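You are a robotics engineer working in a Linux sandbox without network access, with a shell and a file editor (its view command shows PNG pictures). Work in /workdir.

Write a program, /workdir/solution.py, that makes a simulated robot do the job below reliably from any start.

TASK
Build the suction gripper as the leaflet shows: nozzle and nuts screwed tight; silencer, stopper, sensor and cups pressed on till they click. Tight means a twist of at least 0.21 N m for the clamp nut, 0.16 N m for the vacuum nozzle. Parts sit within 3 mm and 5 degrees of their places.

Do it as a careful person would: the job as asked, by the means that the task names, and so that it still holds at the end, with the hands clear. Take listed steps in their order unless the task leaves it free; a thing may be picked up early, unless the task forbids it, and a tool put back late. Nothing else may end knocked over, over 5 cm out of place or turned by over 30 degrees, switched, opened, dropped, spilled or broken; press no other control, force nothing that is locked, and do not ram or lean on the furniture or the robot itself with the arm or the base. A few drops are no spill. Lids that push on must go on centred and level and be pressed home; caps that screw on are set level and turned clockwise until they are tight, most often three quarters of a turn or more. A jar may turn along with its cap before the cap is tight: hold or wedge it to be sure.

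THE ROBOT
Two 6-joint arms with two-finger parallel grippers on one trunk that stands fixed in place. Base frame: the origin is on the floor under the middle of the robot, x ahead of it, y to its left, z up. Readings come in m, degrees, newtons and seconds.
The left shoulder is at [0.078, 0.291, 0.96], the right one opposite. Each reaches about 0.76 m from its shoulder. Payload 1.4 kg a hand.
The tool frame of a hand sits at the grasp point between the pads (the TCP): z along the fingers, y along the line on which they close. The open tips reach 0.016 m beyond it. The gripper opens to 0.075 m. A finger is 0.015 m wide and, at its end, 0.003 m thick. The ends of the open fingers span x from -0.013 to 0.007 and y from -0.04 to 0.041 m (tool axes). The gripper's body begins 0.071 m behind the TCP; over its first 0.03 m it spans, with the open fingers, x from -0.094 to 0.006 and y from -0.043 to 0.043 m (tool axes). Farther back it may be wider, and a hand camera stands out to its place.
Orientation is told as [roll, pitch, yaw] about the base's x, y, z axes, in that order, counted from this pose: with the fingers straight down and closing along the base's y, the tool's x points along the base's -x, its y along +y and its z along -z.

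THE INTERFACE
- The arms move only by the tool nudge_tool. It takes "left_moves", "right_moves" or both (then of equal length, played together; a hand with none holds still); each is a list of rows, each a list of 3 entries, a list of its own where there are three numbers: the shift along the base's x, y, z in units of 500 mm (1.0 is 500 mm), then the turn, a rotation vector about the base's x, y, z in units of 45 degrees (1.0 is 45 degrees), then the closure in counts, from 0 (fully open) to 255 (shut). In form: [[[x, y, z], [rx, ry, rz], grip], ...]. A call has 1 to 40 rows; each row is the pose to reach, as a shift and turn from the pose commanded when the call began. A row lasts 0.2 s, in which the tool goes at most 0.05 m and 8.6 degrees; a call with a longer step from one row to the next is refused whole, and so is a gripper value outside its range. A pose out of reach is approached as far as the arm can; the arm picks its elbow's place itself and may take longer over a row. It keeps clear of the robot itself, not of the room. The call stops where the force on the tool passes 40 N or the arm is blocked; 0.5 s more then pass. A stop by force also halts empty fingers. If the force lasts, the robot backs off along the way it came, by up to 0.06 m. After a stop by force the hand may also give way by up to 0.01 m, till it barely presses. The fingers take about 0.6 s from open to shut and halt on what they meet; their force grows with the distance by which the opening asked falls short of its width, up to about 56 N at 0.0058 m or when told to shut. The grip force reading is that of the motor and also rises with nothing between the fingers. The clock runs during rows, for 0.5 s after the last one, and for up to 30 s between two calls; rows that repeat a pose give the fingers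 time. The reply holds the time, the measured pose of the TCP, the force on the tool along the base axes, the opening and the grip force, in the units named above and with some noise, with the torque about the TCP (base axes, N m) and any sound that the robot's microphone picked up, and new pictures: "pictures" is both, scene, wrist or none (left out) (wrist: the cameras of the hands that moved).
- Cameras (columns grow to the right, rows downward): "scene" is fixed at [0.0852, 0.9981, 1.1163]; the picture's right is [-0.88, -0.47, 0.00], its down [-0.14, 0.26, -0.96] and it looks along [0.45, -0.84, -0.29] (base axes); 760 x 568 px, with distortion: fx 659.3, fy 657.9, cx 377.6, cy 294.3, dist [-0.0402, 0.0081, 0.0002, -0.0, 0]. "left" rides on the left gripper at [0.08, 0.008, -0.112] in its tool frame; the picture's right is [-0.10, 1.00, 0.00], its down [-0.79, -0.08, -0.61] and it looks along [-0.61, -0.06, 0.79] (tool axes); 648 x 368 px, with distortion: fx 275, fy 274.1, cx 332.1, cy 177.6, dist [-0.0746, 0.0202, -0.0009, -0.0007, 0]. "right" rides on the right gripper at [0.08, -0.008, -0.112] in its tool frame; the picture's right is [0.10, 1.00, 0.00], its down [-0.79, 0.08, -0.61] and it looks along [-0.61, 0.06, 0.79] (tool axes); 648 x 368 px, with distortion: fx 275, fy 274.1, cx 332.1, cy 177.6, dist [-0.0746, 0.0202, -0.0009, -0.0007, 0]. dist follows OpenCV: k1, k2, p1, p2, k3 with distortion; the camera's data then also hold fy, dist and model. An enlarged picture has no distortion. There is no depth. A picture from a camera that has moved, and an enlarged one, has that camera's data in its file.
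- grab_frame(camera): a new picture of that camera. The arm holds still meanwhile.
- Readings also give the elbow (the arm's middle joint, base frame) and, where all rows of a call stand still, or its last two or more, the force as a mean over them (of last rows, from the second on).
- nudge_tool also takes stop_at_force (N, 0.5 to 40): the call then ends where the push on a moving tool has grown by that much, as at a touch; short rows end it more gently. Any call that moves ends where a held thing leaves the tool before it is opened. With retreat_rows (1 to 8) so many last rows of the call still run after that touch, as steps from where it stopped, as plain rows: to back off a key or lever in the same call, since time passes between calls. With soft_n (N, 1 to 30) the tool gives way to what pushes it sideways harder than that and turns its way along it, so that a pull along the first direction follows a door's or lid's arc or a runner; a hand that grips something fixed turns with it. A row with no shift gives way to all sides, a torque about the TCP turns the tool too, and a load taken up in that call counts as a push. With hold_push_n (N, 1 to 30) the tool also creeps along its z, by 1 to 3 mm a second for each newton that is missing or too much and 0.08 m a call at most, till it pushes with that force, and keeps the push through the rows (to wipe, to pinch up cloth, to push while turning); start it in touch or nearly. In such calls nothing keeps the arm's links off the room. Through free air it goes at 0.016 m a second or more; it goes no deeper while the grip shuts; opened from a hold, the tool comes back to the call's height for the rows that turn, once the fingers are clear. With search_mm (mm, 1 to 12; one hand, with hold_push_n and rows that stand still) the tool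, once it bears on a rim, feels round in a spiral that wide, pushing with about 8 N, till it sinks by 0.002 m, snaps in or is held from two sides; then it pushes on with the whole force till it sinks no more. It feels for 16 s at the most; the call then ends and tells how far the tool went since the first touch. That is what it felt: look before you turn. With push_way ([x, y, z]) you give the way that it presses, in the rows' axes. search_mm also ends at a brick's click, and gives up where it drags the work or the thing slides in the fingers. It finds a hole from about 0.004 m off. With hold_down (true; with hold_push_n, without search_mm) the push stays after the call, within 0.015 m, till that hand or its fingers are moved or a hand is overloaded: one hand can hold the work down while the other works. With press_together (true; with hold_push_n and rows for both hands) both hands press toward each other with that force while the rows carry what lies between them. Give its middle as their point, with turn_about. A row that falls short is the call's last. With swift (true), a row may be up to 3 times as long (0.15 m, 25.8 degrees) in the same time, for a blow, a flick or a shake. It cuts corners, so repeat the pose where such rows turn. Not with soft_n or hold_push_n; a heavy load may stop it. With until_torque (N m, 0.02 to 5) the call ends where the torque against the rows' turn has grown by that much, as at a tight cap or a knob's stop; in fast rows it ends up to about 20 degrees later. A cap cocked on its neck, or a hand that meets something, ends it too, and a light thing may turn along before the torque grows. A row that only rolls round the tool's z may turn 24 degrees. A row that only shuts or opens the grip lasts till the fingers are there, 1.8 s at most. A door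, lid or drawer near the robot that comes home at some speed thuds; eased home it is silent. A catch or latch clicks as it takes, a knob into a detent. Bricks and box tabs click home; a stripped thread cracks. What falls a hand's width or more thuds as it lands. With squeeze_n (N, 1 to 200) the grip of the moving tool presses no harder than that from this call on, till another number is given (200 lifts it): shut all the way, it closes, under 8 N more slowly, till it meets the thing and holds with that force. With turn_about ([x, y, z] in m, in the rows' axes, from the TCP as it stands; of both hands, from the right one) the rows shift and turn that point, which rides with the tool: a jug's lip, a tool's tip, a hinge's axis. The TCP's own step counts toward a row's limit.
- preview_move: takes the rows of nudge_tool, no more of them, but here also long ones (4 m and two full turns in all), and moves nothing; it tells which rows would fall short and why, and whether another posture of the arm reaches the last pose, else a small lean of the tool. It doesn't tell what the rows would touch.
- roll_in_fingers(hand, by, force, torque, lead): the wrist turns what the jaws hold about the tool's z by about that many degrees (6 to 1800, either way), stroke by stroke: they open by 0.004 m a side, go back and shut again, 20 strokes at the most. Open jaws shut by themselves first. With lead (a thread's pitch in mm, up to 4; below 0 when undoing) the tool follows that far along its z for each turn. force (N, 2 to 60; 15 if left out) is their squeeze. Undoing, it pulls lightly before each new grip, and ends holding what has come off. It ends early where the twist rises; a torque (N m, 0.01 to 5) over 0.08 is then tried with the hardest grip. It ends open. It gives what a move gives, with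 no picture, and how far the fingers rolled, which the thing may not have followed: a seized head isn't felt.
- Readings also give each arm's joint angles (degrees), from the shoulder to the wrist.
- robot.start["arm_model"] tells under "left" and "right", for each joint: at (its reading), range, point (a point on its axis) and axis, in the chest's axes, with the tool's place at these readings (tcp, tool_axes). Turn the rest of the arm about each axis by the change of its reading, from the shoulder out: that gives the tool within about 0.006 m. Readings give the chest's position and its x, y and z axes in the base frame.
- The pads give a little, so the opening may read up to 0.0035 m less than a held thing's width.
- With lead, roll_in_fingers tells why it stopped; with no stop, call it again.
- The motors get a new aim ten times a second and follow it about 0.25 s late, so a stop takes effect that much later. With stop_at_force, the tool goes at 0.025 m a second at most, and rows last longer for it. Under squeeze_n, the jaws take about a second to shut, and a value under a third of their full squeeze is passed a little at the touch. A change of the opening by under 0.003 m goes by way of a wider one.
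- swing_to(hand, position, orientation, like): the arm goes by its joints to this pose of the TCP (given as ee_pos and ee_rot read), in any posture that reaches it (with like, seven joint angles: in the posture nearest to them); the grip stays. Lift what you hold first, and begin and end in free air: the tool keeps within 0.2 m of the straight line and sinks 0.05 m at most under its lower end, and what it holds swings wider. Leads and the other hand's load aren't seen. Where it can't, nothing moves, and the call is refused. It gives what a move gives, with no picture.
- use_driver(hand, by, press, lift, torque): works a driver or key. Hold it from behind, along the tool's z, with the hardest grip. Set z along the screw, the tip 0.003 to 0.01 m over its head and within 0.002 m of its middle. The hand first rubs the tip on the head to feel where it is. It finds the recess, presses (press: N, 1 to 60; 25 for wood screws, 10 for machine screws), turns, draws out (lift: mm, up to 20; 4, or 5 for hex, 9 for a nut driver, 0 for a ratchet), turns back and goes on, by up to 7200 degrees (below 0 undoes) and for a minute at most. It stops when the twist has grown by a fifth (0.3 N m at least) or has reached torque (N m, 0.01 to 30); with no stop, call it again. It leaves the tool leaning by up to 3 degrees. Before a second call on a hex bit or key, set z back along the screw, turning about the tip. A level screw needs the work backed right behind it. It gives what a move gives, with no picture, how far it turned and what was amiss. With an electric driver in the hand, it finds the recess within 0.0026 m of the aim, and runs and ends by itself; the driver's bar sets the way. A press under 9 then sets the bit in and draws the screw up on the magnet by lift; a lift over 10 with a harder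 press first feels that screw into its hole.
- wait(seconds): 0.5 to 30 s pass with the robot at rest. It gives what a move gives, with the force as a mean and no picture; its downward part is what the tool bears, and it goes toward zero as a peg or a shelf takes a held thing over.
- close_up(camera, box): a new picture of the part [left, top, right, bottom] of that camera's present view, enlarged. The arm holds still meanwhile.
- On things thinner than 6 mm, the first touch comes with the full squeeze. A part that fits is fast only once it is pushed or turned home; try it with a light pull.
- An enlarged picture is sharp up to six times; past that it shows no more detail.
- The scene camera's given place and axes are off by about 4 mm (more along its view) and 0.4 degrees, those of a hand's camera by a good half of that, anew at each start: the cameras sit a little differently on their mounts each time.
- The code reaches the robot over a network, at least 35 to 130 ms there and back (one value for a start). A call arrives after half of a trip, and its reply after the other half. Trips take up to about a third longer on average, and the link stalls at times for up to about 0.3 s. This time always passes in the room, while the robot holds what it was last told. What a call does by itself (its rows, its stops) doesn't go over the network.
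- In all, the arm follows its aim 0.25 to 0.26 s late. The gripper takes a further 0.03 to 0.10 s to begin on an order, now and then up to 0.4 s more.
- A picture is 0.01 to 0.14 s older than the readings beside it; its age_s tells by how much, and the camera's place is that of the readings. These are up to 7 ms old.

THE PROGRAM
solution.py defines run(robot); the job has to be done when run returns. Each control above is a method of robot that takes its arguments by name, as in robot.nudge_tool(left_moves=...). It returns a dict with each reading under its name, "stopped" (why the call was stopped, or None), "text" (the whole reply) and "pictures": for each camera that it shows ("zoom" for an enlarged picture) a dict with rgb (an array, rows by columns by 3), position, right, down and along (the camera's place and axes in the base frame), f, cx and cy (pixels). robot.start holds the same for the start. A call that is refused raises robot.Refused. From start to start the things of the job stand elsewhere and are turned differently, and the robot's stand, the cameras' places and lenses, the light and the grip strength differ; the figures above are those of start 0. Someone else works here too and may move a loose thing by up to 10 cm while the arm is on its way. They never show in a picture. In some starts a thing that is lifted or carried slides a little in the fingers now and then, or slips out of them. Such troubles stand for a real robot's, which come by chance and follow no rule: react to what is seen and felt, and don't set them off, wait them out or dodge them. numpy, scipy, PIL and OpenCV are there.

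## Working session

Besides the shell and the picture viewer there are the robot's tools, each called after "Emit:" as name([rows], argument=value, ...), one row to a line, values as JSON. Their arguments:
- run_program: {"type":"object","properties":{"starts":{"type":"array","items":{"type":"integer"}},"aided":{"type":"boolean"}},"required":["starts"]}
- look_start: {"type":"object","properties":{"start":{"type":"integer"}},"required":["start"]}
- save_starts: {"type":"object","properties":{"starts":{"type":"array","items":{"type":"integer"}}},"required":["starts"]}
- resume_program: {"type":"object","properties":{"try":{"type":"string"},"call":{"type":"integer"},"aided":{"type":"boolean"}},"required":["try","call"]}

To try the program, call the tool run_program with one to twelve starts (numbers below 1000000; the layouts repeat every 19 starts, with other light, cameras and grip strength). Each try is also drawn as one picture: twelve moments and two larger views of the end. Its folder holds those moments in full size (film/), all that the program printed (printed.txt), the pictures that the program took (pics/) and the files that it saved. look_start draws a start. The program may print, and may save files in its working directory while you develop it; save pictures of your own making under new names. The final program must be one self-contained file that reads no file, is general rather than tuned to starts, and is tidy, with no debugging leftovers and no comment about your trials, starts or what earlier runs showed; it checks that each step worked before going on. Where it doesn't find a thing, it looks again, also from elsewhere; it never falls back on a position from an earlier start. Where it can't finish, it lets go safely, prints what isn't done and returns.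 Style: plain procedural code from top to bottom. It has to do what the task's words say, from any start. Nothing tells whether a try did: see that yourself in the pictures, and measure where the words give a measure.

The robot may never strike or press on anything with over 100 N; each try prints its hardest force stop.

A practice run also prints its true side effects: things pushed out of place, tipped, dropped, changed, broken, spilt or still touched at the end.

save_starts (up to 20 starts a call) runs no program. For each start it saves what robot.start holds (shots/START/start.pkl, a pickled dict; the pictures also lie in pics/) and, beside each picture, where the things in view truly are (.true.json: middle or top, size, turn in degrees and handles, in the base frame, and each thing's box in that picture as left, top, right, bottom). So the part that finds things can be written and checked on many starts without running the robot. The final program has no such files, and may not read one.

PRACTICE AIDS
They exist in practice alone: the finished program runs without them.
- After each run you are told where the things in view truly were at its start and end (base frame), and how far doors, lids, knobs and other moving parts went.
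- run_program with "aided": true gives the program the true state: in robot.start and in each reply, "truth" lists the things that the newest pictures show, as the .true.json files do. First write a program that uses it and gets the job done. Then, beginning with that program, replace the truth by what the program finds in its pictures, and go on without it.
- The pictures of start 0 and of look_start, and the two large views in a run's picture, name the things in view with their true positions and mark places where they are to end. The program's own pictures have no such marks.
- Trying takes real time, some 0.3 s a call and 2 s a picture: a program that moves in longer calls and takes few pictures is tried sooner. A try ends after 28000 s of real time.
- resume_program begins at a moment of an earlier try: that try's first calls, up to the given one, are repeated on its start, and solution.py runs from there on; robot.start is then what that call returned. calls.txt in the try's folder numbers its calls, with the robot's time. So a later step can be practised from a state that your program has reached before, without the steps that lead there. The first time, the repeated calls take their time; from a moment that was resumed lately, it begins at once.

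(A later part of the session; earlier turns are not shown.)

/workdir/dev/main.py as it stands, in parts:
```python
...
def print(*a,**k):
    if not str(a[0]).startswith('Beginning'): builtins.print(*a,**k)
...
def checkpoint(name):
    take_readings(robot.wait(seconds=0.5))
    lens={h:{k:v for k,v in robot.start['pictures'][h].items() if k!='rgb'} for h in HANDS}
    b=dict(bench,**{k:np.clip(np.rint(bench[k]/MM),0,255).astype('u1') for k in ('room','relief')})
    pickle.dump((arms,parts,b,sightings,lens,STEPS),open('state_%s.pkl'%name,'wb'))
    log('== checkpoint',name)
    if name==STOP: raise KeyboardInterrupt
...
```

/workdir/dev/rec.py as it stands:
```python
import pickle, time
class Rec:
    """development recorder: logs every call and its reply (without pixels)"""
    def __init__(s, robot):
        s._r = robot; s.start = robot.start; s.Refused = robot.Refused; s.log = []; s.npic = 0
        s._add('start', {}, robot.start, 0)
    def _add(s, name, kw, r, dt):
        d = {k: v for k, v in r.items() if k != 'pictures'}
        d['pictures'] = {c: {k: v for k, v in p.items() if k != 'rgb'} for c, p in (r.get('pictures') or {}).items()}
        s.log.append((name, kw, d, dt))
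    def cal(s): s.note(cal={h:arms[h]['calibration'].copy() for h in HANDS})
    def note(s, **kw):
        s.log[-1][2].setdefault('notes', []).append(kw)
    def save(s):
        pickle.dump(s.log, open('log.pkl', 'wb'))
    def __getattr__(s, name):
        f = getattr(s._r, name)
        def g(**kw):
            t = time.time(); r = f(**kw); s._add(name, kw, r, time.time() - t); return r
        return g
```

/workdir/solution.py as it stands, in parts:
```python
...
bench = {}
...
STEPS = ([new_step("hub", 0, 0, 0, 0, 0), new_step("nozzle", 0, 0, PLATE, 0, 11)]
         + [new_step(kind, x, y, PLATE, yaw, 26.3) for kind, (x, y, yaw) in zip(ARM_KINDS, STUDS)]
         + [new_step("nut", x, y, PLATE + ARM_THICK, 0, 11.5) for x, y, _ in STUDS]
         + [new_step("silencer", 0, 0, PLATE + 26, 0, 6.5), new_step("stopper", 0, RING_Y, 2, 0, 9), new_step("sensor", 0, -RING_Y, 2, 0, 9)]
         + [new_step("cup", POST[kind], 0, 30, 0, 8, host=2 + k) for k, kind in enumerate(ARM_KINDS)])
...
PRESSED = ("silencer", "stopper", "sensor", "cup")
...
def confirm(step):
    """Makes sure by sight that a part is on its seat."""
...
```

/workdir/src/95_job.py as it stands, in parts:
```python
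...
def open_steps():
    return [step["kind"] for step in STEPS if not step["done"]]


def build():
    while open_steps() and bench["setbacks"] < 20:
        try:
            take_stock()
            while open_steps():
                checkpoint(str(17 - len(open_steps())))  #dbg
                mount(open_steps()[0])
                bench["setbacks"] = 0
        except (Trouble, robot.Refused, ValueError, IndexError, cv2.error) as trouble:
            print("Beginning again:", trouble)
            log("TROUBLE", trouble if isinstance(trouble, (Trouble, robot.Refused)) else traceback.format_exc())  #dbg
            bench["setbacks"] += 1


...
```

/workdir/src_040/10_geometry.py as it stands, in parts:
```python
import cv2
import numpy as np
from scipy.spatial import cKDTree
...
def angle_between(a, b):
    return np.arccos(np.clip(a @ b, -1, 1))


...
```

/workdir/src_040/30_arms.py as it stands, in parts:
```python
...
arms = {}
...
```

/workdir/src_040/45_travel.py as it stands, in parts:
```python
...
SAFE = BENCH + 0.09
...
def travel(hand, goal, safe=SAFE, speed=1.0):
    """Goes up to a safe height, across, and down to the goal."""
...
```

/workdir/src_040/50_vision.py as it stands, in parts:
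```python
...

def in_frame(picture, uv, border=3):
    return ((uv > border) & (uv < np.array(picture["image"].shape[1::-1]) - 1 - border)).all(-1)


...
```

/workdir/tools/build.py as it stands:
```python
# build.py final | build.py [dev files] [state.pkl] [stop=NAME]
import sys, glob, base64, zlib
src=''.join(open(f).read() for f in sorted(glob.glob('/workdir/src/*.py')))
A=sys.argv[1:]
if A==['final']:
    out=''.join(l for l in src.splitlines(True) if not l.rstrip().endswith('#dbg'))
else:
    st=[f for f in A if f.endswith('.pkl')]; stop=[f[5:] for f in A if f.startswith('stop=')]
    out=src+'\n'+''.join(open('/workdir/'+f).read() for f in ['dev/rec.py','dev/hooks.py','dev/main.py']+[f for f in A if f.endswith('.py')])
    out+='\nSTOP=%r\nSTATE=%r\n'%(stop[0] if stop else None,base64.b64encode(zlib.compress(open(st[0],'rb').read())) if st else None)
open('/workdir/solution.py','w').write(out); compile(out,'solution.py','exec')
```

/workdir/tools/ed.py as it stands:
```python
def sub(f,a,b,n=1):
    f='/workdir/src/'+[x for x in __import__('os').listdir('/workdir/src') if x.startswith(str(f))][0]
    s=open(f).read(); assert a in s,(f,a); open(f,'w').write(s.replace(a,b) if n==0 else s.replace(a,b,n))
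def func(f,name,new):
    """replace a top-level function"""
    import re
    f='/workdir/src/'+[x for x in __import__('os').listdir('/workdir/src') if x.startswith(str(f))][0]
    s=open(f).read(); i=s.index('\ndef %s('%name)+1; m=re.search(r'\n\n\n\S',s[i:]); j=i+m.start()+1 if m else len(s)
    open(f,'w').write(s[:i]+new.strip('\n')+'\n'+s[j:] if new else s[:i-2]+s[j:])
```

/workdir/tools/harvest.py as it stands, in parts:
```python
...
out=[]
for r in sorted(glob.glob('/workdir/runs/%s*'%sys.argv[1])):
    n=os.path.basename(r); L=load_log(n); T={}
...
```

View /tmp/m.png

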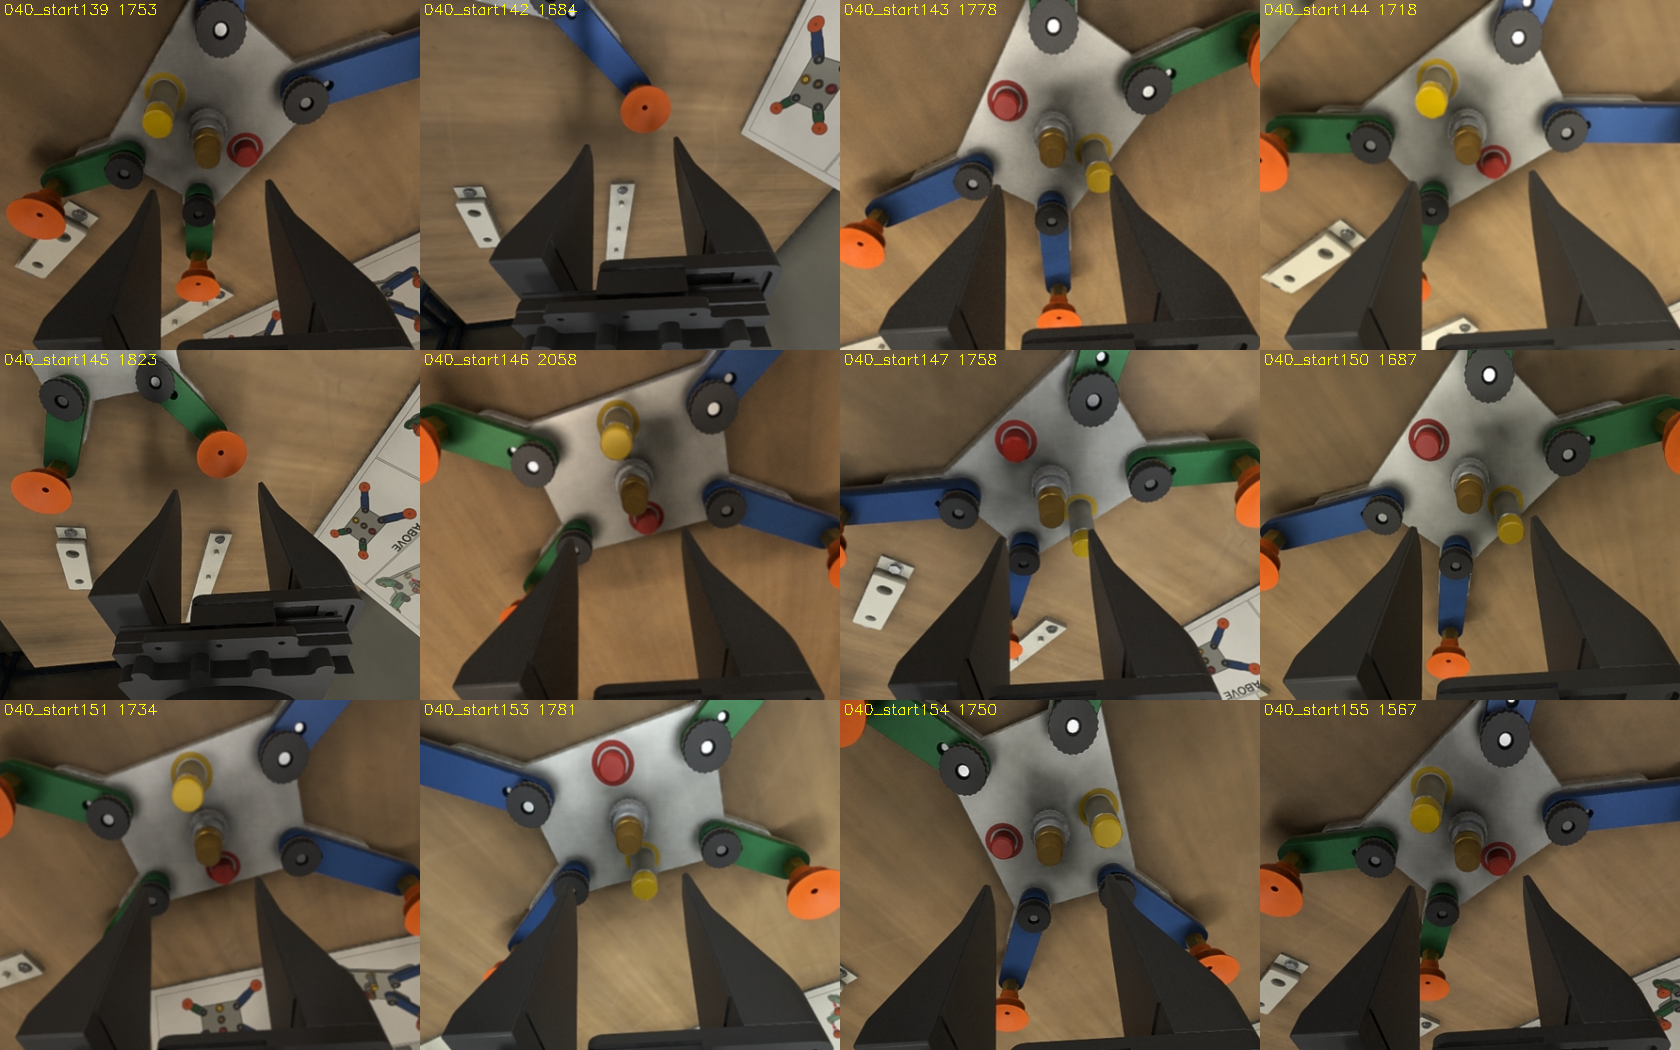

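```bash
cd /workdir && grep -n "angle_between" -r src dev tools | cut -c1-140; grep -n "speed" src/45_travel.py; grep -v '#dbg$' src/45_travel.py | sed -n '/^def travel/,/^def viewpoint/p'; sed -n '/^def look_over/,/^def /p' src/80_handling.py; sed -n '/^def set_up_hub/,/^def /p' src/*.py | grep -v '#dbg$'; grep -n "^_\|^for \|^[a-zA-Z_, ]*_ *=" src/*.py | head
```

```text
src/10_geometry.py:84:def angle_between(a, b):
91:def travel(hand, goal, safe=SAFE, speed=1.0):
107:    follow(hand, up + [raised(hand, q, depth(q)) for q in np.linspace(up[-1], down[0], 12)] + down, speed)
def travel(hand, goal, safe=SAFE, speed=1.0):
    """Goes up to a safe height, across, and down to the goal."""
    arm, cloud = arms[hand], present_cloud(hand)

    def depth(q):
        return safe - altitude(apply(tool_pose(hand, q), cloud))

    def climb(q):
        return [raised(hand, q, depth(q) * share) for share in np.linspace(0, 1, 6)]

    if arm["adrift"]:
        up = climb(arm["joints"])
        bent = up[-1] + (np.clip(up[-1][2], 50 * DEG, 115 * DEG) - up[-1][2]) * np.array([0, -0.7, 1, -0.3, 0, 0])
        follow(hand, up + [raised(hand, bent, depth(bent) + 0.05)], 0.6, free=False)
        anchor(hand, np.clip(arm["joints"], LOWEST, HIGHEST))
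    up, down = climb(arm["joints"]), climb(np.clip(solve(hand, goal)[0], LOWEST, HIGHEST))[::-1]
    follow(hand, up + [raised(hand, q, depth(q)) for q in np.linspace(up[-1], down[0], 12)] + down, speed)


def park(hand):
    """Folds an arm away to its own side."""
    if not arms[hand]["parked"]:
        travel(hand, tool_pose(hand, np.array([35 * SIDE[hand], 8, 105, 60, 0, 0]) * DEG))
        arms[hand]["parked"] = True


def viewpoint(hand, target, distance=0.22, lean=0, roll=0, safe=SAFE):
def look_over(hand, part):
    """Observes a loose part from where it is in plain view, and from other sides if need be."""
    park(OTHER[hand])
    for roll in (0, 60, -60):
        travel(hand, viewpoint(hand, apply(part["pose"], middle_of(part["kind"])), 0.2 + size_of(part["kind"]) / 4, 0, roll))
        if observe(hand, part, 0.03):
            return
    part["state"] = "lost"
    raise Trouble("the %s is no longer where it was" % part["kind"])


def is_holding(hand):
def set_up_hub():
    """Brings the hub within reach of upright hands and clears the room that the gripper will take."""
    for _ in range(6):
        goal, in_way, bench["reserved"] = choose_stand()
        for part in sorted(in_way, key=lambda part: part["pose"][0, 3]):
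            bring(part)
        if norm(difference(goal, parts[0]["pose"])) < 0.01:
            return
        slide_hub(goal)
    raise Trouble("the hub does not come to its place")


def approach(step, hand, hold, width, tree, lenient=False):
src/60_calibration.py:69:    T, _ = locate(picture, "assembly", guesses, 0.06 if rough else 0.025, height=0.03, tilt=6 * DEG)
src/80_handling.py:293:            frames, width, _ = grip_frames(kind, places[0] @ rest)[0]
src/90_assembly.py:148:    along, height, width, _ = np.array(GRIPS[kind][0]) * MM
src/90_assembly.py:345:    _, level, width, _ = GRIPS[kind][0]
```

```bash
cd /workdir && python3 - <<'EOF'
exec(open('tools/ed.py').read())
sub('10','''def angle_between(a, b):
    return np.arccos(np.clip(a @ b, -1, 1))


''','')
sub('10','import cv2\nimport numpy','''"""Builds the suction gripper in the leaflet's order: nozzle, arms, nuts, silencer, stopper, sensor, cups.

The hand cameras find the parts by fitting their outlines, and the hub plate serves to calibrate the arms. Each part is measured
again between the fingers, then set on by sight and feel. Threads are tightened to a measured twist, and the other parts are
pressed until they click. A step that fails raises Trouble; the hands are then freed and what is missing is searched for anew.
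"""
import cv2
import numpy''')
sub('45','def travel(hand, goal, safe=SAFE, speed=1.0):','def travel(hand, goal, safe=SAFE):')
sub('45','12)] + down, speed)','12)] + down)')
sub('50','''def in_frame(picture, uv, border=3):
    return ((uv > border) & (uv < np.array(picture["image"].shape[1::-1]) - 1 - border)).all(-1)''','''def in_frame(picture, uv):
    return ((uv > 3) & (uv < np.array(picture["image"].shape[1::-1]) - 4)).all(-1)''')
s=open('src/95_job.py').read()
a='''                checkpoint(str(17 - len(open_steps())))  #dbg
'''
print(s[s.index('def build'):s.index('def run')])
EOF
grep -n "^def follow" src/*.py
```

```text
def build():
    while open_steps() and bench["setbacks"] < 20:
        try:
            take_stock()
            while open_steps():
                checkpoint(str(17 - len(open_steps())))  #dbg
                mount(open_steps()[0])
                bench["setbacks"] = 0
        except (Trouble, robot.Refused, ValueError, IndexError, cv2.error) as trouble:
            print("Beginning again:", trouble)
            log("TROUBLE", trouble if isinstance(trouble, (Trouble, robot.Refused)) else traceback.format_exc())  #dbg
            bench["setbacks"] += 1



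src/40_motion.py:65:def follow(hand, path, speed=1.0, free=True, push=0.0):
```

```bash
cd /workdir && python3 - <<'EOF'
exec(open('tools/ed.py').read())
sub('95','''                bench["setbacks"] = 0
        except (Trouble''','''                bench["setbacks"] = 0
            last_look()
        except (Trouble''')
sub('95','''def build():''','''def last_look():
    """Makes sure that the parts which only a latch holds are all still on."""
    for step in STEPS[::-1]:
        if step["kind"] in PRESSED:
            confirm(step)


def build():''')
EOF
python3 tools/build.py final && python3 tools/lint.py; sed -n 1,12p solution.py; rm -rf src_041; cp -r src src_041
```

```text
unused globals ['run', '_']
keys never read []
long lines []
[]
"""Builds the suction gripper in the leaflet's order: nozzle, arms, nuts, silencer, stopper, sensor, cups.

The hand cameras find the parts by fitting their outlines, and the hub plate serves to calibrate the arms. Each part is measured
again between the fingers, then set on by sight and feel. Threads are tightened to a measured twist, and the other parts are
pressed until they click. A step that fails raises Trouble; the hands are then freed and what is missing is searched for anew.
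"""
import cv2
import numpy as np
from scipy.spatial import cKDTree
from scipy.spatial.transform import Rotation

cv2.setNumThreads(1)
```

Emit:
run_program(starts=[156,157,158,159,160,161,162,163,164,165,166,167])

```text
start 156: the program ran to its end; ended at 3328 s after 1749 calls; force stops 0; side effects: none; picture: runs/041_start156/film.png
truly, at the start (base frame, m): hub plate middle [0.567, 0.177, 0.759], turned 8.0 degrees; long arm middle [0.712, 0.494, 0.76], turned -166.0 degrees; long arm middle [0.489, 0.424, 0.76], turned 117.0 degrees; short arm middle [0.365, 0.349, 0.76], turned 82.0 degrees; short arm middle [0.348, 0.547, 0.76], turned 99.0 degrees; clamp nut middle [0.404, 0.44, 0.747], turned -133.0 degrees; suction cup middle [0.68, -0.136, 0.753], turned -15.0 degrees; clamp nut middle [0.649, 0.336, 0.747], turned 38.0 degrees; suction cup middle [0.447, 0.034, 0.753], turned -178.0 degrees; clamp nut middle [0.361, -0.227, 0.747], turned 42.0 degrees; suction cup middle [0.344, -0.156, 0.753], turned -19.0 degrees; clamp nut middle [0.353, 0.164, 0.747], turned 174.0 degrees; suction cup middle [0.7, -0.297, 0.753], turned 147.0 degrees; vacuum nozzle middle [0.689, -0.055, 0.757], turned -45.0 degrees; silencer middle [0.54, -0.271, 0.752], turned 131.0 degrees; sheet sensor middle [0.493, -0.227, 0.769], turned -145.0 degrees
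truly, at the end (base frame, m): hub plate middle [0.452, 0.227, 0.759], turned 62.0 degrees; long arm middle [0.354, 0.176, 0.772], turned -153.0 degrees; long arm middle [0.462, 0.119, 0.772], turned -83.0 degrees; short arm middle [0.448, 0.332, 0.772], turned 97.0 degrees; short arm middle [0.541, 0.283, 0.772], turned 27.0 degrees; clamp nut middle [0.397, 0.198, 0.773], turned 162.0 degrees; suction cup middle [0.312, 0.155, 0.795], turned 17.0 degrees; clamp nut middle [0.452, 0.3, 0.773], turned 6.0 degrees; suction cup middle [0.444, 0.365, 0.795], turned -70.0 degrees; clamp nut middle [0.457, 0.166, 0.773], turned 74.0 degrees; suction cup middle [0.57, 0.298, 0.795], turned 39.0 degrees; clamp nut middle [0.512, 0.268, 0.773], turned -145.0 degrees; suction cup middle [0.468, 0.071, 0.795], turned -162.0 degrees; vacuum nozzle middle [0.454, 0.233, 0.769], turned 17.0 degrees; silencer middle [0.454, 0.233, 0.791], turned -112.0 degrees; sheet sensor middle [0.487, 0.216, 0.771], turned -51.0 degrees
Beginning again: the left arm does not come to its place
The suction gripper is built.

start 157: the program ran to its end; ended at 3486 s after 1846 calls; force stops 0; side effects: none; picture: runs/041_start157/film.png
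truly, at the start (base frame, m): hub plate middle [0.594, 0.015, 0.759], turned -90.0 degrees; long arm middle [0.692, 0.378, 0.76], turned -97.0 degrees; long arm middle [0.439, 0.332, 0.76], turned 104.0 degrees; short arm middle [0.543, 0.255, 0.76], turned -54.0 degrees; short arm middle [0.412, 0.486, 0.76], turned -113.0 degrees; clamp nut middle [0.537, 0.156, 0.747], turned 3.0 degrees; suction cup middle [0.549, -0.26, 0.753], turned 86.0 degrees; clamp nut middle [0.468, -0.029, 0.747], turned -71.0 degrees; suction cup middle [0.51, -0.378, 0.753], turned -112.0 degrees; clamp nut middle [0.33, 0.241, 0.747], turned -11.0 degrees; suction cup middle [0.47, -0.278, 0.753], turned 118.0 degrees; clamp nut middle [0.493, -0.159, 0.747], turned 46.0 degrees; suction cup middle [0.322, -0.201, 0.753], turned 105.0 degrees; vacuum nozzle middle [0.458, 0.04, 0.757], turned 143.0 degrees; silencer middle [0.315, 0.006, 0.752], turned -154.0 degrees; sheet sensor middle [0.442, 0.219, 0.769], turned -3.0 degrees
truly, at the end (base frame, m): hub plate middle [0.395, 0.019, 0.759], turned -93.0 degrees; long arm middle [0.461, 0.106, 0.772], turned 52.0 degrees; long arm middle [0.338, 0.112, 0.772], turned 123.0 degrees; short arm middle [0.338, -0.069, 0.772], turned -128.0 degrees; short arm middle [0.443, -0.074, 0.772], turned -58.0 degrees; clamp nut middle [0.432, 0.069, 0.773], turned -48.0 degrees; suction cup middle [0.312, 0.152, 0.795], turned 144.0 degrees; clamp nut middle [0.358, -0.043, 0.773], turned -40.0 degrees; suction cup middle [0.49, 0.144, 0.795], turned -72.0 degrees; clamp nut middle [0.364, 0.073, 0.773], turned -78.0 degrees; clamp nut middle [0.426, -0.047, 0.773], turned 39.0 degrees; suction cup middle [0.318, -0.094, 0.795], turned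 123.0 degrees; vacuum nozzle middle [0.395, 0.013, 0.769], turned 102.0 degrees; silencer middle [0.395, 0.013, 0.791], turned -149.0 degrees; sheet sensor middle [0.358, 0.015, 0.771], turned -88.0 degrees; blanking stopper middle [0.432, 0.011, 0.754], turned 93.0 degrees
Beginning again: the short is no longer where it was
The suction gripper is built.

start 158: the program ran to its end; ended at 3185 s after 1683 calls; force stops 0; side effects: none; picture: runs/041_start158/film.png
truly, at the start (base frame, m): hub plate middle [0.439, 0.013, 0.759], turned -23.0 degrees; long arm middle [0.466, 0.229, 0.76], turned 96.0 degrees; long arm middle [0.263, 0.202, 0.76], turned 76.0 degrees; short arm middle [0.463, 0.457, 0.76], turned 71.0 degrees; short arm middle [0.625, 0.309, 0.76], turned 121.0 degrees; clamp nut middle [0.334, 0.346, 0.747], turned 118.0 degrees; suction cup middle [0.441, -0.362, 0.753], turned -110.0 degrees; clamp nut middle [0.402, 0.182, 0.747], turned 168.0 degrees; suction cup middle [0.649, -0.345, 0.753], turned -35.0 degrees; clamp nut middle [0.385, 0.282, 0.747], turned 128.0 degrees; suction cup middle [0.431, -0.155, 0.753], turned 149.0 degrees; clamp nut middle [0.296, -0.237, 0.747], turned -175.0 degrees; suction cup middle [0.61, -0.433, 0.753], turned 121.0 degrees; vacuum nozzle middle [0.524, -0.309, 0.757], turned 92.0 degrees; silencer middle [0.275, -0.083, 0.752], turned -145.0 degrees; sheet sensor middle [0.468, -0.296, 0.769], turned 17.0 degrees
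truly, at the end (base frame, m): hub plate middle [0.399, -0.003, 0.759], turned -82.0 degrees; long arm middle [0.447, 0.095, 0.772], turned 63.0 degrees; long arm middle [0.326, 0.078, 0.772], turned 133.0 degrees; short arm middle [0.359, -0.1, 0.772], turned -117.0 degrees; short arm middle [0.463, -0.086, 0.772], turned -47.0 degrees; clamp nut middle [0.425, 0.053, 0.773], turned 55.0 degrees; suction cup middle [0.344, -0.129, 0.795], turned -69.0 degrees; clamp nut middle [0.358, 0.043, 0.773], turned 178.0 degrees; suction cup middle [0.468, 0.137, 0.795], turned 26.0 degrees; clamp nut middle [0.442, -0.062, 0.773], turned 73.0 degrees; suction cup middle [0.485, -0.11, 0.795], turned -169.0 degrees; clamp nut middle [0.374, -0.072, 0.773], turned -154.0 degrees; suction cup middle [0.294, 0.113, 0.795], turned -158.0 degrees; vacuum nozzle middle [0.4, -0.009, 0.769], turned 139.0 degrees; silencer middle [0.4, -0.009, 0.791], turned -148.0 degrees; sheet sensor middle [0.363, -0.015, 0.771], turned 113.0 degrees
Beginning again: the left arm was stopped: stopped in row 9 (left hand): the held thing left the tool; the commanded pose is now the measured one
The suction gripper is built.

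start 159: the program ran to its end; ended at 3381 s after 1799 calls; force stops 0; side effects: none; picture: runs/041_start159/film.png
truly, at the start (base frame, m): hub plate middle [0.557, 0.081, 0.759], turned 22.0 degrees; long arm middle [0.737, 0.327, 0.76], turned -17.0 degrees; long arm middle [0.381, 0.285, 0.76], turned -59.0 degrees; short arm middle [0.623, 0.308, 0.76], turned 94.0 degrees; short arm middle [0.542, 0.441, 0.76], turned 112.0 degrees; clamp nut middle [0.391, -0.016, 0.747], turned -172.0 degrees; suction cup middle [0.471, -0.092, 0.753], turned 19.0 degrees; clamp nut middle [0.534, -0.137, 0.747], turned 146.0 degrees; suction cup middle [0.392, -0.322, 0.753], turned -130.0 degrees; clamp nut middle [0.561, 0.292, 0.747], turned -154.0 degrees; suction cup middle [0.545, -0.207, 0.753], turned -154.0 degrees; clamp nut middle [0.381, -0.108, 0.747], turned 161.0 degrees; suction cup middle [0.549, -0.299, 0.753], turned -69.0 degrees; vacuum nozzle middle [0.477, -0.359, 0.757], turned 28.0 degrees; silencer middle [0.717, -0.056, 0.752], turned 94.0 degrees; sheet sensor middle [0.623, -0.078, 0.769], turned 180.0 degrees
truly, at the end (base frame, m): hub plate middle [0.444, 0.179, 0.759], turned 85.0 degrees; long arm middle [0.375, 0.094, 0.772], turned -130.0 degrees; long arm middle [0.497, 0.084, 0.772], turned -60.0 degrees; short arm middle [0.503, 0.266, 0.772], turned 50.0 degrees; short arm middle [0.398, 0.274, 0.772], turned 121.0 degrees; clamp nut middle [0.473, 0.125, 0.773], turned 162.0 degrees; suction cup middle [0.345, 0.057, 0.795], turned 80.0 degrees; clamp nut middle [0.406, 0.13, 0.773], turned 152.0 degrees; suction cup middle [0.524, 0.291, 0.795], turned -59.0 degrees; clamp nut middle [0.483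, 0.24, 0.773], turned -157.0 degrees; suction cup middle [0.382, 0.302, 0.795], turned -49.0 degrees; clamp nut middle [0.415, 0.246, 0.773], turned -71.0 degrees; suction cup middle [0.521, 0.043, 0.795], turned -32.0 degrees; vacuum nozzle middle [0.444, 0.185, 0.769], turned -176.0 degrees; silencer middle [0.444, 0.185, 0.791], turned 141.0 degrees; sheet sensor middle [0.481, 0.182, 0.771], turned -144.0 degrees
The suction gripper is built.

start 160: the program ran to its end; ended at 3271 s after 1726 calls; force stops 0; side effects: none; picture: runs/041_start160/film.png
truly, at the start (base frame, m): hub plate middle [0.407, 0.048, 0.759], turned -88.0 degrees; long arm middle [0.497, 0.291, 0.76], turned 21.0 degrees; long arm middle [0.394, 0.407, 0.76], turned -103.0 degrees; short arm middle [0.296, 0.35, 0.76], turned -133.0 degrees; short arm middle [0.327, 0.22, 0.76], turned 148.0 degrees; clamp nut middle [0.618, 0.152, 0.747], turned -56.0 degrees; suction cup middle [0.354, -0.112, 0.753], turned -166.0 degrees; clamp nut middle [0.262, 0.085, 0.747], turned 46.0 degrees; suction cup middle [0.412, -0.358, 0.753], turned 151.0 degrees; clamp nut middle [0.278, -0.032, 0.747], turned -41.0 degrees; suction cup middle [0.586, -0.246, 0.753], turned -111.0 degrees; clamp nut middle [0.422, -0.158, 0.747], turned 0.0 degrees; suction cup middle [0.246, -0.195, 0.753], turned -25.0 degrees; vacuum nozzle middle [0.586, -0.048, 0.757], turned -51.0 degrees; silencer middle [0.563, 0.024, 0.752], turned -40.0 degrees; sheet sensor middle [0.534, -0.113, 0.769], turned -27.0 degrees
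truly, at the end (base frame, m): hub plate middle [0.379, 0.028, 0.759], turned -92.0 degrees; long arm middle [0.444, 0.116, 0.772], turned 53.0 degrees; long arm middle [0.322, 0.121, 0.772], turned 123.0 degrees; short arm middle [0.428, -0.065, 0.772], turned -57.0 degrees; short arm middle [0.323, -0.061, 0.772], turned -127.0 degrees; clamp nut middle [0.415, 0.078, 0.773], turned -89.0 degrees; suction cup middle [0.296, 0.16, 0.795], turned -154.0 degrees; clamp nut middle [0.343, -0.035, 0.773], turned 23.0 degrees; suction cup middle [0.303, -0.087, 0.795], turned -159.0 degrees; clamp nut middle [0.347, 0.081, 0.773], turned -68.0 degrees; suction cup middle [0.472, 0.154, 0.795], turned 7.0 degrees; clamp nut middle [0.411, -0.038, 0.773], turned 11.0 degrees; suction cup middle [0.446, -0.092, 0.795], turned -43.0 degrees; vacuum nozzle middle [0.379, 0.021, 0.769], turned -44.0 degrees; silencer middle [0.379, 0.021, 0.791], turned -44.0 degrees; sheet sensor middle [0.342, 0.023, 0.771], turned -45.0 degrees
The suction gripper is built.

start 161: the program ran to its end; ended at 2945 s after 1525 calls; force stops 0; side effects: none; picture: runs/041_start161/film.png
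truly, at the start (base frame, m): hub plate middle [0.445, 0.245, 0.759], turned 175.0 degrees; long arm middle [0.671, 0.542, 0.76], turned 89.0 degrees; long arm middle [0.292, 0.416, 0.76], turned 26.0 degrees; short arm middle [0.423, 0.501, 0.76], turned -148.0 degrees; short arm middle [0.577, 0.398, 0.76], turned -77.0 degrees; clamp nut middle [0.546, 0.5, 0.747], turned 173.0 degrees; suction cup middle [0.616, -0.214, 0.753], turned -1.0 degrees; clamp nut middle [0.451, 0.379, 0.747], turned 12.0 degrees; suction cup middle [0.436, 0.001, 0.753], turned -23.0 degrees; clamp nut middle [0.574, 0.051, 0.747], turned -30.0 degrees; suction cup middle [0.41, 0.118, 0.753], turned -99.0 degrees; clamp nut middle [0.504, 0.046, 0.747], turned 96.0 degrees; suction cup middle [0.423, -0.155, 0.753], turned -73.0 degrees; vacuum nozzle middle [0.633, 0.119, 0.757], turned -92.0 degrees; silencer middle [0.695, -0.133, 0.752], turned 92.0 degrees; sheet sensor middle [0.349, 0.097, 0.769], turned -33.0 degrees
truly, at the end (base frame, m): hub plate middle [0.448, 0.246, 0.759], turned 174.0 degrees; long arm middle [0.544, 0.298, 0.772], turned 29.0 degrees; long arm middle [0.532, 0.176, 0.772], turned -41.0 degrees; short arm middle [0.363, 0.308, 0.772], turned 139.0 degrees; short arm middle [0.352, 0.203, 0.772], turned -151.0 degrees; clamp nut middle [0.387, 0.286, 0.773], turned -165.0 degrees; suction cup middle [0.585, 0.322, 0.795], turned 75.0 degrees; clamp nut middle [0.496, 0.207, 0.773], turned -48.0 degrees; suction cup middle [0.324, 0.187, 0.795], turned 31.0 degrees; clamp nut middle [0.38, 0.219, 0.773], turned -37.0 degrees; suction cup middle [0.338, 0.329, 0.795], turned -62.0 degrees; clamp nut middle [0.503, 0.275, 0.773], turned -168.0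 degrees; suction cup middle [0.567, 0.145, 0.795], turned -36.0 degrees; vacuum nozzle middle [0.441, 0.247, 0.769], turned -77.0 degrees; silencer middle [0.441, 0.247, 0.791], turned -155.0 degrees; sheet sensor middle [0.445, 0.284, 0.771], turned 3.0 degrees
The suction gripper is built.

start 162: the program ran to its end; ended at 3334 s after 1767 calls; force stops 0; side effects: none; picture: runs/041_start162/film.png
truly, at the start (base frame, m): hub plate middle [0.609, 0.037, 0.759], turned 98.0 degrees; long arm middle [0.436, 0.172, 0.76], turned -33.0 degrees; long arm middle [0.581, 0.336, 0.76], turned 88.0 degrees; short arm middle [0.457, 0.425, 0.76], turned 67.0 degrees; short arm middle [0.387, 0.247, 0.76], turned -178.0 degrees; clamp nut middle [0.476, 0.084, 0.747], turned 148.0 degrees; suction cup middle [0.487, -0.138, 0.753], turned -30.0 degrees; clamp nut middle [0.532, 0.386, 0.747], turned -18.0 degrees; suction cup middle [0.746, -0.215, 0.753], turned -38.0 degrees; clamp nut middle [0.357, -0.096, 0.747], turned 43.0 degrees; suction cup middle [0.493, -0.222, 0.753], turned 86.0 degrees; clamp nut middle [0.368, 0.094, 0.747], turned -164.0 degrees; suction cup middle [0.546, -0.298, 0.753], turned -114.0 degrees; vacuum nozzle middle [0.404, -0.284, 0.757], turned -60.0 degrees; silencer middle [0.316, -0.045, 0.752], turned 34.0 degrees; sheet sensor middle [0.482, -0.068, 0.769], turned 76.0 degrees
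truly, at the end (base frame, m): hub plate middle [0.434, 0.179, 0.759], turned 125.0 degrees; long arm middle [0.435, 0.069, 0.772], turned -90.0 degrees; long arm middle [0.535, 0.139, 0.772], turned -20.0 degrees; short arm middle [0.425, 0.284, 0.772], turned 90.0 degrees; short arm middle [0.338, 0.223, 0.772], turned 160.0 degrees; clamp nut middle [0.491, 0.156, 0.773], turned 155.0 degrees; suction cup middle [0.425, 0.316, 0.795], turned 42.0 degrees; clamp nut middle [0.435, 0.117, 0.773], turned -55.0 degrees; suction cup middle [0.58, 0.123, 0.795], turned 20.0 degrees; clamp nut middle [0.425, 0.251, 0.773], turned 127.0 degrees; suction cup middle [0.434, 0.022, 0.795], turned 116.0 degrees; clamp nut middle [0.369, 0.212, 0.773], turned 173.0 degrees; suction cup middle [0.308, 0.234, 0.795], turned 22.0 degrees; vacuum nozzle middle [0.43, 0.184, 0.769], turned 37.0 degrees; silencer middle [0.43, 0.184, 0.791], turned 69.0 degrees; sheet sensor middle [0.46, 0.205, 0.771], turned 123.0 degrees
Beginning again: the left arm was stopped: stopped in row 8 (left hand): the held thing left the tool; the commanded pose is now the measured one
The suction gripper is built.

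start 163: the program ran to its end; ended at 3322 s after 1724 calls; force stops 0; side effects: none; picture: runs/041_start163/film.png
truly, at the start (base frame, m): hub plate middle [0.612, 0.125, 0.759], turned -88.0 degrees; long arm middle [0.568, 0.275, 0.76], turned 7.0 degrees; long arm middle [0.524, 0.481, 0.76], turned 122.0 degrees; short arm middle [0.341, 0.498, 0.76], turned 61.0 degrees; short arm middle [0.368, 0.176, 0.76], turned 156.0 degrees; clamp nut middle [0.55, 0.392, 0.747], turned 96.0 degrees; suction cup middle [0.52, -0.188, 0.753], turned -57.0 degrees; clamp nut middle [0.461, 0.335, 0.747], turned 90.0 degrees; suction cup middle [0.536, -0.055, 0.753], turned -177.0 degrees; clamp nut middle [0.493, -0.257, 0.747], turned -92.0 degrees; suction cup middle [0.751, -0.293, 0.753], turned -98.0 degrees; clamp nut middle [0.357, -0.09, 0.747], turned -71.0 degrees; suction cup middle [0.528, -0.354, 0.753], turned -39.0 degrees; vacuum nozzle middle [0.645, -0.342, 0.757], turned -16.0 degrees; silencer middle [0.484, -0.053, 0.752], turned 152.0 degrees; sheet sensor middle [0.478, -0.113, 0.749], turned -89.0 degrees
truly, at the end (base frame, m): hub plate middle [0.4, 0.107, 0.759], turned -93.0 degrees; long arm middle [0.465, 0.195, 0.772], turned 53.0 degrees; long arm middle [0.343, 0.201, 0.772], turned 122.0 degrees; short arm middle [0.448, 0.014, 0.772], turned -57.0 degrees; short arm middle [0.343, 0.019, 0.772], turned -128.0 degrees; clamp nut middle [0.369, 0.161, 0.773], turned -59.0 degrees; suction cup middle [0.466, -0.013, 0.795], turned -35.0 degrees; clamp nut middle [0.431, 0.041, 0.773], turned 15.0 degrees; suction cup middle [0.494, 0.233, 0.795], turned -144.0 degrees; clamp nut middle [0.437,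 0.157, 0.773], turned 16.0 degrees; suction cup middle [0.323, -0.007, 0.795], turned -62.0 degrees; clamp nut middle [0.363, 0.045, 0.773], turned -69.0 degrees; vacuum nozzle middle [0.4, 0.101, 0.769], turned 51.0 degrees; silencer middle [0.4, 0.101, 0.791], turned 170.0 degrees; sheet sensor middle [0.363, 0.103, 0.771], turned 92.0 degrees; blanking stopper middle [0.437, 0.099, 0.754], turned 118.0 degrees
Beginning again: the right arm was stopped: stopped in row 18 (right hand): the held thing left the tool; the commanded pose is now the measured one
The suction gripper is built.

start 164: the program ran to its end; ended at 3547 s after 1884 calls; force stops 0; side effects: none; picture: runs/041_start164/film.png
truly, at the start (base frame, m): hub plate middle [0.515, 0.256, 0.759], turned -90.0 degrees; long arm middle [0.622, 0.561, 0.76], turned -10.0 degrees; long arm middle [0.402, 0.574, 0.76], turned -28.0 degrees; short arm middle [0.454, 0.487, 0.76], turned -173.0 degrees; short arm middle [0.63, 0.321, 0.76], turned 84.0 degrees; clamp nut middle [0.327, 0.408, 0.747], turned -106.0 degrees; suction cup middle [0.658, 0.217, 0.753], turned -166.0 degrees; clamp nut middle [0.514, 0.438, 0.747], turned -98.0 degrees; suction cup middle [0.743, -0.09, 0.753], turned -75.0 degrees; clamp nut middle [0.392, 0.199, 0.747], turned -78.0 degrees; suction cup middle [0.49, -0.184, 0.753], turned 14.0 degrees; clamp nut middle [0.394, 0.304, 0.747], turned 2.0 degrees; suction cup middle [0.598, -0.254, 0.753], turned 163.0 degrees; vacuum nozzle middle [0.348, -0.136, 0.757], turned -47.0 degrees; silencer middle [0.429, -0.164, 0.752], turned 172.0 degrees; sheet sensor middle [0.319, 0.101, 0.769], turned 121.0 degrees
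truly, at the end (base frame, m): hub plate middle [0.482, 0.277, 0.759], turned -102.0 degrees; long arm middle [0.561, 0.353, 0.772], turned 43.0 degrees; long arm middle [0.441, 0.378, 0.772], turned 113.0 degrees; short arm middle [0.412, 0.199, 0.772], turned -137.0 degrees; short arm middle [0.514, 0.177, 0.772], turned -67.0 degrees; clamp nut middle [0.435, 0.221, 0.773], turned -157.0 degrees; suction cup middle [0.527, 0.147, 0.795], turned -179.0 degrees; clamp nut middle [0.526, 0.32, 0.773], turned -106.0 degrees; suction cup middle [0.595, 0.385, 0.795], turned 113.0 degrees; clamp nut middle [0.459, 0.334, 0.773], turned -28.0 degrees; suction cup middle [0.422, 0.421, 0.795], turned 133.0 degrees; clamp nut middle [0.502, 0.207, 0.773], turned -41.0 degrees; suction cup middle [0.388, 0.177, 0.795], turned -136.0 degrees; vacuum nozzle middle [0.481, 0.271, 0.769], turned -116.0 degrees; silencer middle [0.481, 0.271, 0.791], turned -137.0 degrees; sheet sensor middle [0.445, 0.278, 0.771], turned 142.0 degrees
Beginning again: the nut is no longer where it was
Beginning again: the cup is no longer where it was
Beginning again: the left arm does not come to its place
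The suction gripper is built.

start 165: the program ran to its end; ended at 3648 s after 1842 calls; force stops 0; side effects: none; picture: runs/041_start165/film.png
truly, at the start (base frame, m): hub plate middle [0.615, 0.083, 0.759], turned -99.0 degrees; long arm middle [0.737, 0.369, 0.76], turned -136.0 degrees; long arm middle [0.424, 0.212, 0.76], turned 0.0 degrees; short arm middle [0.61, 0.328, 0.76], turned -58.0 degrees; short arm middle [0.384, 0.044, 0.76], turned 70.0 degrees; clamp nut middle [0.48, 0.071, 0.747], turned 111.0 degrees; suction cup middle [0.417, -0.131, 0.753], turned 58.0 degrees; clamp nut middle [0.412, 0.304, 0.747], turned -126.0 degrees; suction cup middle [0.428, -0.428, 0.753], turned -179.0 degrees; clamp nut middle [0.455, 0.124, 0.747], turned 106.0 degrees; suction cup middle [0.476, -0.347, 0.755], turned 175.0 degrees; clamp nut middle [0.545, -0.234, 0.747], turned 1.0 degrees; suction cup middle [0.383, -0.262, 0.753], turned 165.0 degrees; vacuum nozzle middle [0.803, -0.344, 0.757], turned 101.0 degrees; silencer middle [0.564, -0.372, 0.752], turned 79.0 degrees; sheet sensor middle [0.572, -0.172, 0.769], turned -76.0 degrees
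truly, at the end (base frame, m): hub plate middle [0.454, 0.242, 0.759], turned -88.0 degrees; long arm middle [0.39, 0.33, 0.772], turned 127.0 degrees; long arm middle [0.513, 0.335, 0.772], turned 57.0 degrees; short arm middle [0.51, 0.153, 0.772], turned -53.0 degrees; short arm middle [0.405, 0.15, 0.772], turned -123.0 degrees; clamp nut middle [0.487, 0.295, 0.773], turned -166.0 degrees; suction cup middle [0.539, 0.375, 0.795], turned 115.0 degrees; clamp nut middle [0.419, 0.293, 0.773], turned -145.0 degrees; suction cup middle [0.529, 0.127, 0.795], turned -97.0 degrees; clamp nut middle [0.491, 0.179, 0.773], turned 119.0 degrees; suction cup middle [0.362, 0.368, 0.795], turned 5.0 degrees; clamp nut middle [0.423, 0.177, 0.773], turned 107.0 degrees; suction cup middle [0.387, 0.122, 0.795], turned -148.0 degrees; vacuum nozzle middle [0.455, 0.236, 0.769], turned -77.0 degrees; silencer middle [0.455, 0.236, 0.791], turned 75.0 degrees; sheet sensor middle [0.418, 0.235, 0.771], turned 1.0 degrees
The suction gripper is built.

start 166: the program ran to its end; ended at 3583 s after 1952 calls; force stops 0; side effects: none; picture: runs/041_start166/film.png
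truly, at the start (base frame, m): hub plate middle [0.428, -0.058, 0.759], turned 89.0 degrees; long arm middle [0.55, 0.181, 0.76], turned 10.0 degrees; long arm middle [0.396, 0.12, 0.76], turned -3.0 degrees; short arm middle [0.513, 0.317, 0.76], turned 72.0 degrees; short arm middle [0.272, 0.048, 0.76], turned 7.0 degrees; clamp nut middle [0.531, 0.116, 0.747], turned 55.0 degrees; suction cup middle [0.588, -0.081, 0.753], turned -44.0 degrees; clamp nut middle [0.242, -0.301, 0.747], turned -50.0 degrees; suction cup middle [0.337, -0.451, 0.753], turned 84.0 degrees; clamp nut middle [0.418, -0.297, 0.747], turned -40.0 degrees; suction cup middle [0.239, -0.152, 0.753], turned 57.0 degrees; clamp nut middle [0.262, -0.089, 0.747], turned -145.0 degrees; suction cup middle [0.443, -0.396, 0.753], turned 92.0 degrees; vacuum nozzle middle [0.743, -0.316, 0.757], turned -7.0 degrees; silencer middle [0.304, -0.042, 0.752], turned 27.0 degrees; sheet sensor middle [0.551, -0.181, 0.769], turned 44.0 degrees
truly, at the end (base frame, m): hub plate middle [0.387, -0.095, 0.759], turned 75.0 degrees; long arm middle [0.422, -0.199, 0.772], turned -70.0 degrees; long arm middle [0.303, -0.166, 0.772], turned -140.0 degrees; short arm middle [0.361, 0.006, 0.772], turned 110.0 degrees; short arm middle [0.462, -0.022, 0.772], turned 39.0 degrees; clamp nut middle [0.437, -0.042, 0.773], turned 15.0 degrees; suction cup middle [0.487, -0.001, 0.795], turned -37.0 degrees; clamp nut middle [0.371, -0.024, 0.773], turned 34.0 degrees; suction cup middle [0.267, -0.197, 0.795], turned 133.0 degrees; clamp nut middle [0.406, -0.154, 0.773], turned -24.0 degrees; suction cup middle [0.349, 0.037, 0.795], turned 17.0 degrees; suction cup middle [0.438, -0.244, 0.795],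 turned 121.0 degrees; vacuum nozzle middle [0.389, -0.089, 0.769], turned 10.0 degrees; silencer middle [0.389, -0.089, 0.791], turned 22.0 degrees; sheet sensor middle [0.424, -0.099, 0.771], turned 125.0 degrees; blanking stopper middle [0.353, -0.079, 0.754], turned 7.0 degrees
Beginning again: the short is no longer where it was
Beginning again: the short does not go on
The suction gripper is built.

start 167: the program ran to its end; ended at 3365 s after 1736 calls; force stops 0; side effects: none; picture: runs/041_start167/film.png
truly, at the start (base frame, m): hub plate middle [0.513, 0.035, 0.759], turned 180.0 degrees; long arm middle [0.403, 0.227, 0.76], turned -59.0 degrees; long arm middle [0.411, 0.356, 0.76], turned 149.0 degrees; short arm middle [0.507, 0.196, 0.76], turned 83.0 degrees; short arm middle [0.567, 0.36, 0.76], turned -117.0 degrees; clamp nut middle [0.368, 0.132, 0.747], turned 41.0 degrees; suction cup middle [0.505, -0.176, 0.753], turned 80.0 degrees; clamp nut middle [0.281, -0.083, 0.747], turned 139.0 degrees; suction cup middle [0.487, -0.095, 0.753], turned -159.0 degrees; clamp nut middle [0.313, -0.153, 0.747], turned 70.0 degrees; suction cup middle [0.493, -0.389, 0.753], turned -67.0 degrees; clamp nut middle [0.408, -0.397, 0.747], turned -177.0 degrees; suction cup middle [0.551, -0.555, 0.753], turned -40.0 degrees; vacuum nozzle middle [0.468, -0.28, 0.757], turned 106.0 degrees; silencer middle [0.486, -0.232, 0.752], turned 179.0 degrees; sheet sensor middle [0.618, -0.089, 0.769], turned -143.0 degrees
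truly, at the end (base frame, m): hub plate middle [0.412, 0.112, 0.759], turned 155.0 degrees; long arm middle [0.468, 0.018, 0.772], turned -60.0 degrees; long arm middle [0.52, 0.13, 0.772], turned 10.0 degrees; short arm middle [0.352, 0.198, 0.772], turned 119.0 degrees; short arm middle [0.308, 0.102, 0.772], turned -169.0 degrees; clamp nut middle [0.445, 0.059, 0.773], turned 24.0 degrees; suction cup middle [0.492, -0.023, 0.795], turned 100.0 degrees; clamp nut middle [0.473, 0.121, 0.773], turned -174.0 degrees; suction cup middle [0.336, 0.227, 0.795], turned -119.0 degrees; clamp nut middle [0.34, 0.108, 0.773], turned 74.0 degrees; suction cup middle [0.276, 0.096, 0.795], turned 3.0 degrees; clamp nut middle [0.368, 0.17, 0.773], turned -98.0 degrees; suction cup middle [0.567, 0.138, 0.795], turned 80.0 degrees; vacuum nozzle middle [0.407, 0.115, 0.769], turned 130.0 degrees; silencer middle [0.407, 0.115, 0.791], turned -178.0 degrees; sheet sensor middle [0.422, 0.148, 0.771], turned -99.0 degrees
Beginning again: the long is no longer where it was
The suction gripper is built.
```

```bash
cd /workdir && cat > tools/last.py <<'EOF'
# last.py RUNPREFIX:k,k,... : the program's k-th last pictures, per run
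import sys, glob, json, os, numpy as np, cv2
ims=[]
for arg in sys.argv[1:]:
    pre,ks=arg.split(':')
    for d in sorted(glob.glob('/workdir/runs/%s*'%pre)):
        fs=sorted(glob.glob(d+'/pics/*_zoom.png'),key=lambda f:int(os.path.basename(f).split('_')[0]))
        for k in ks.split(','):
            f=fs[-int(k)]
            im=cv2.imread(f); h,w=im.shape[:2]; im=im[:,w//2-int(h*0.55):w//2+int(h*0.55)]
            im=cv2.resize(im,(242,220),interpolation=cv2.INTER_AREA)
            cv2.putText(im,os.path.basename(d)[4:]+' '+os.path.basename(f)[:-9],(3,14),0,0.5,(0,255,255),1)
            ims.append(im)
c=min(6,len(ims))
while len(ims)%c: ims.append(ims[0]*0)
cv2.imwrite('/tmp/m.png',np.vstack([np.hstack(ims[i:i+c]) for i in range(0,len(ims),c)]))
EOF
python3 tools/last.py 041:3 041_start157:7,9,11,13 041_start163:7,9,11,13 041_start166:2,8,10,12; df -h /workdir | tail -1
```

```text
/dev/vda        252G   15G   67G  19% /
```

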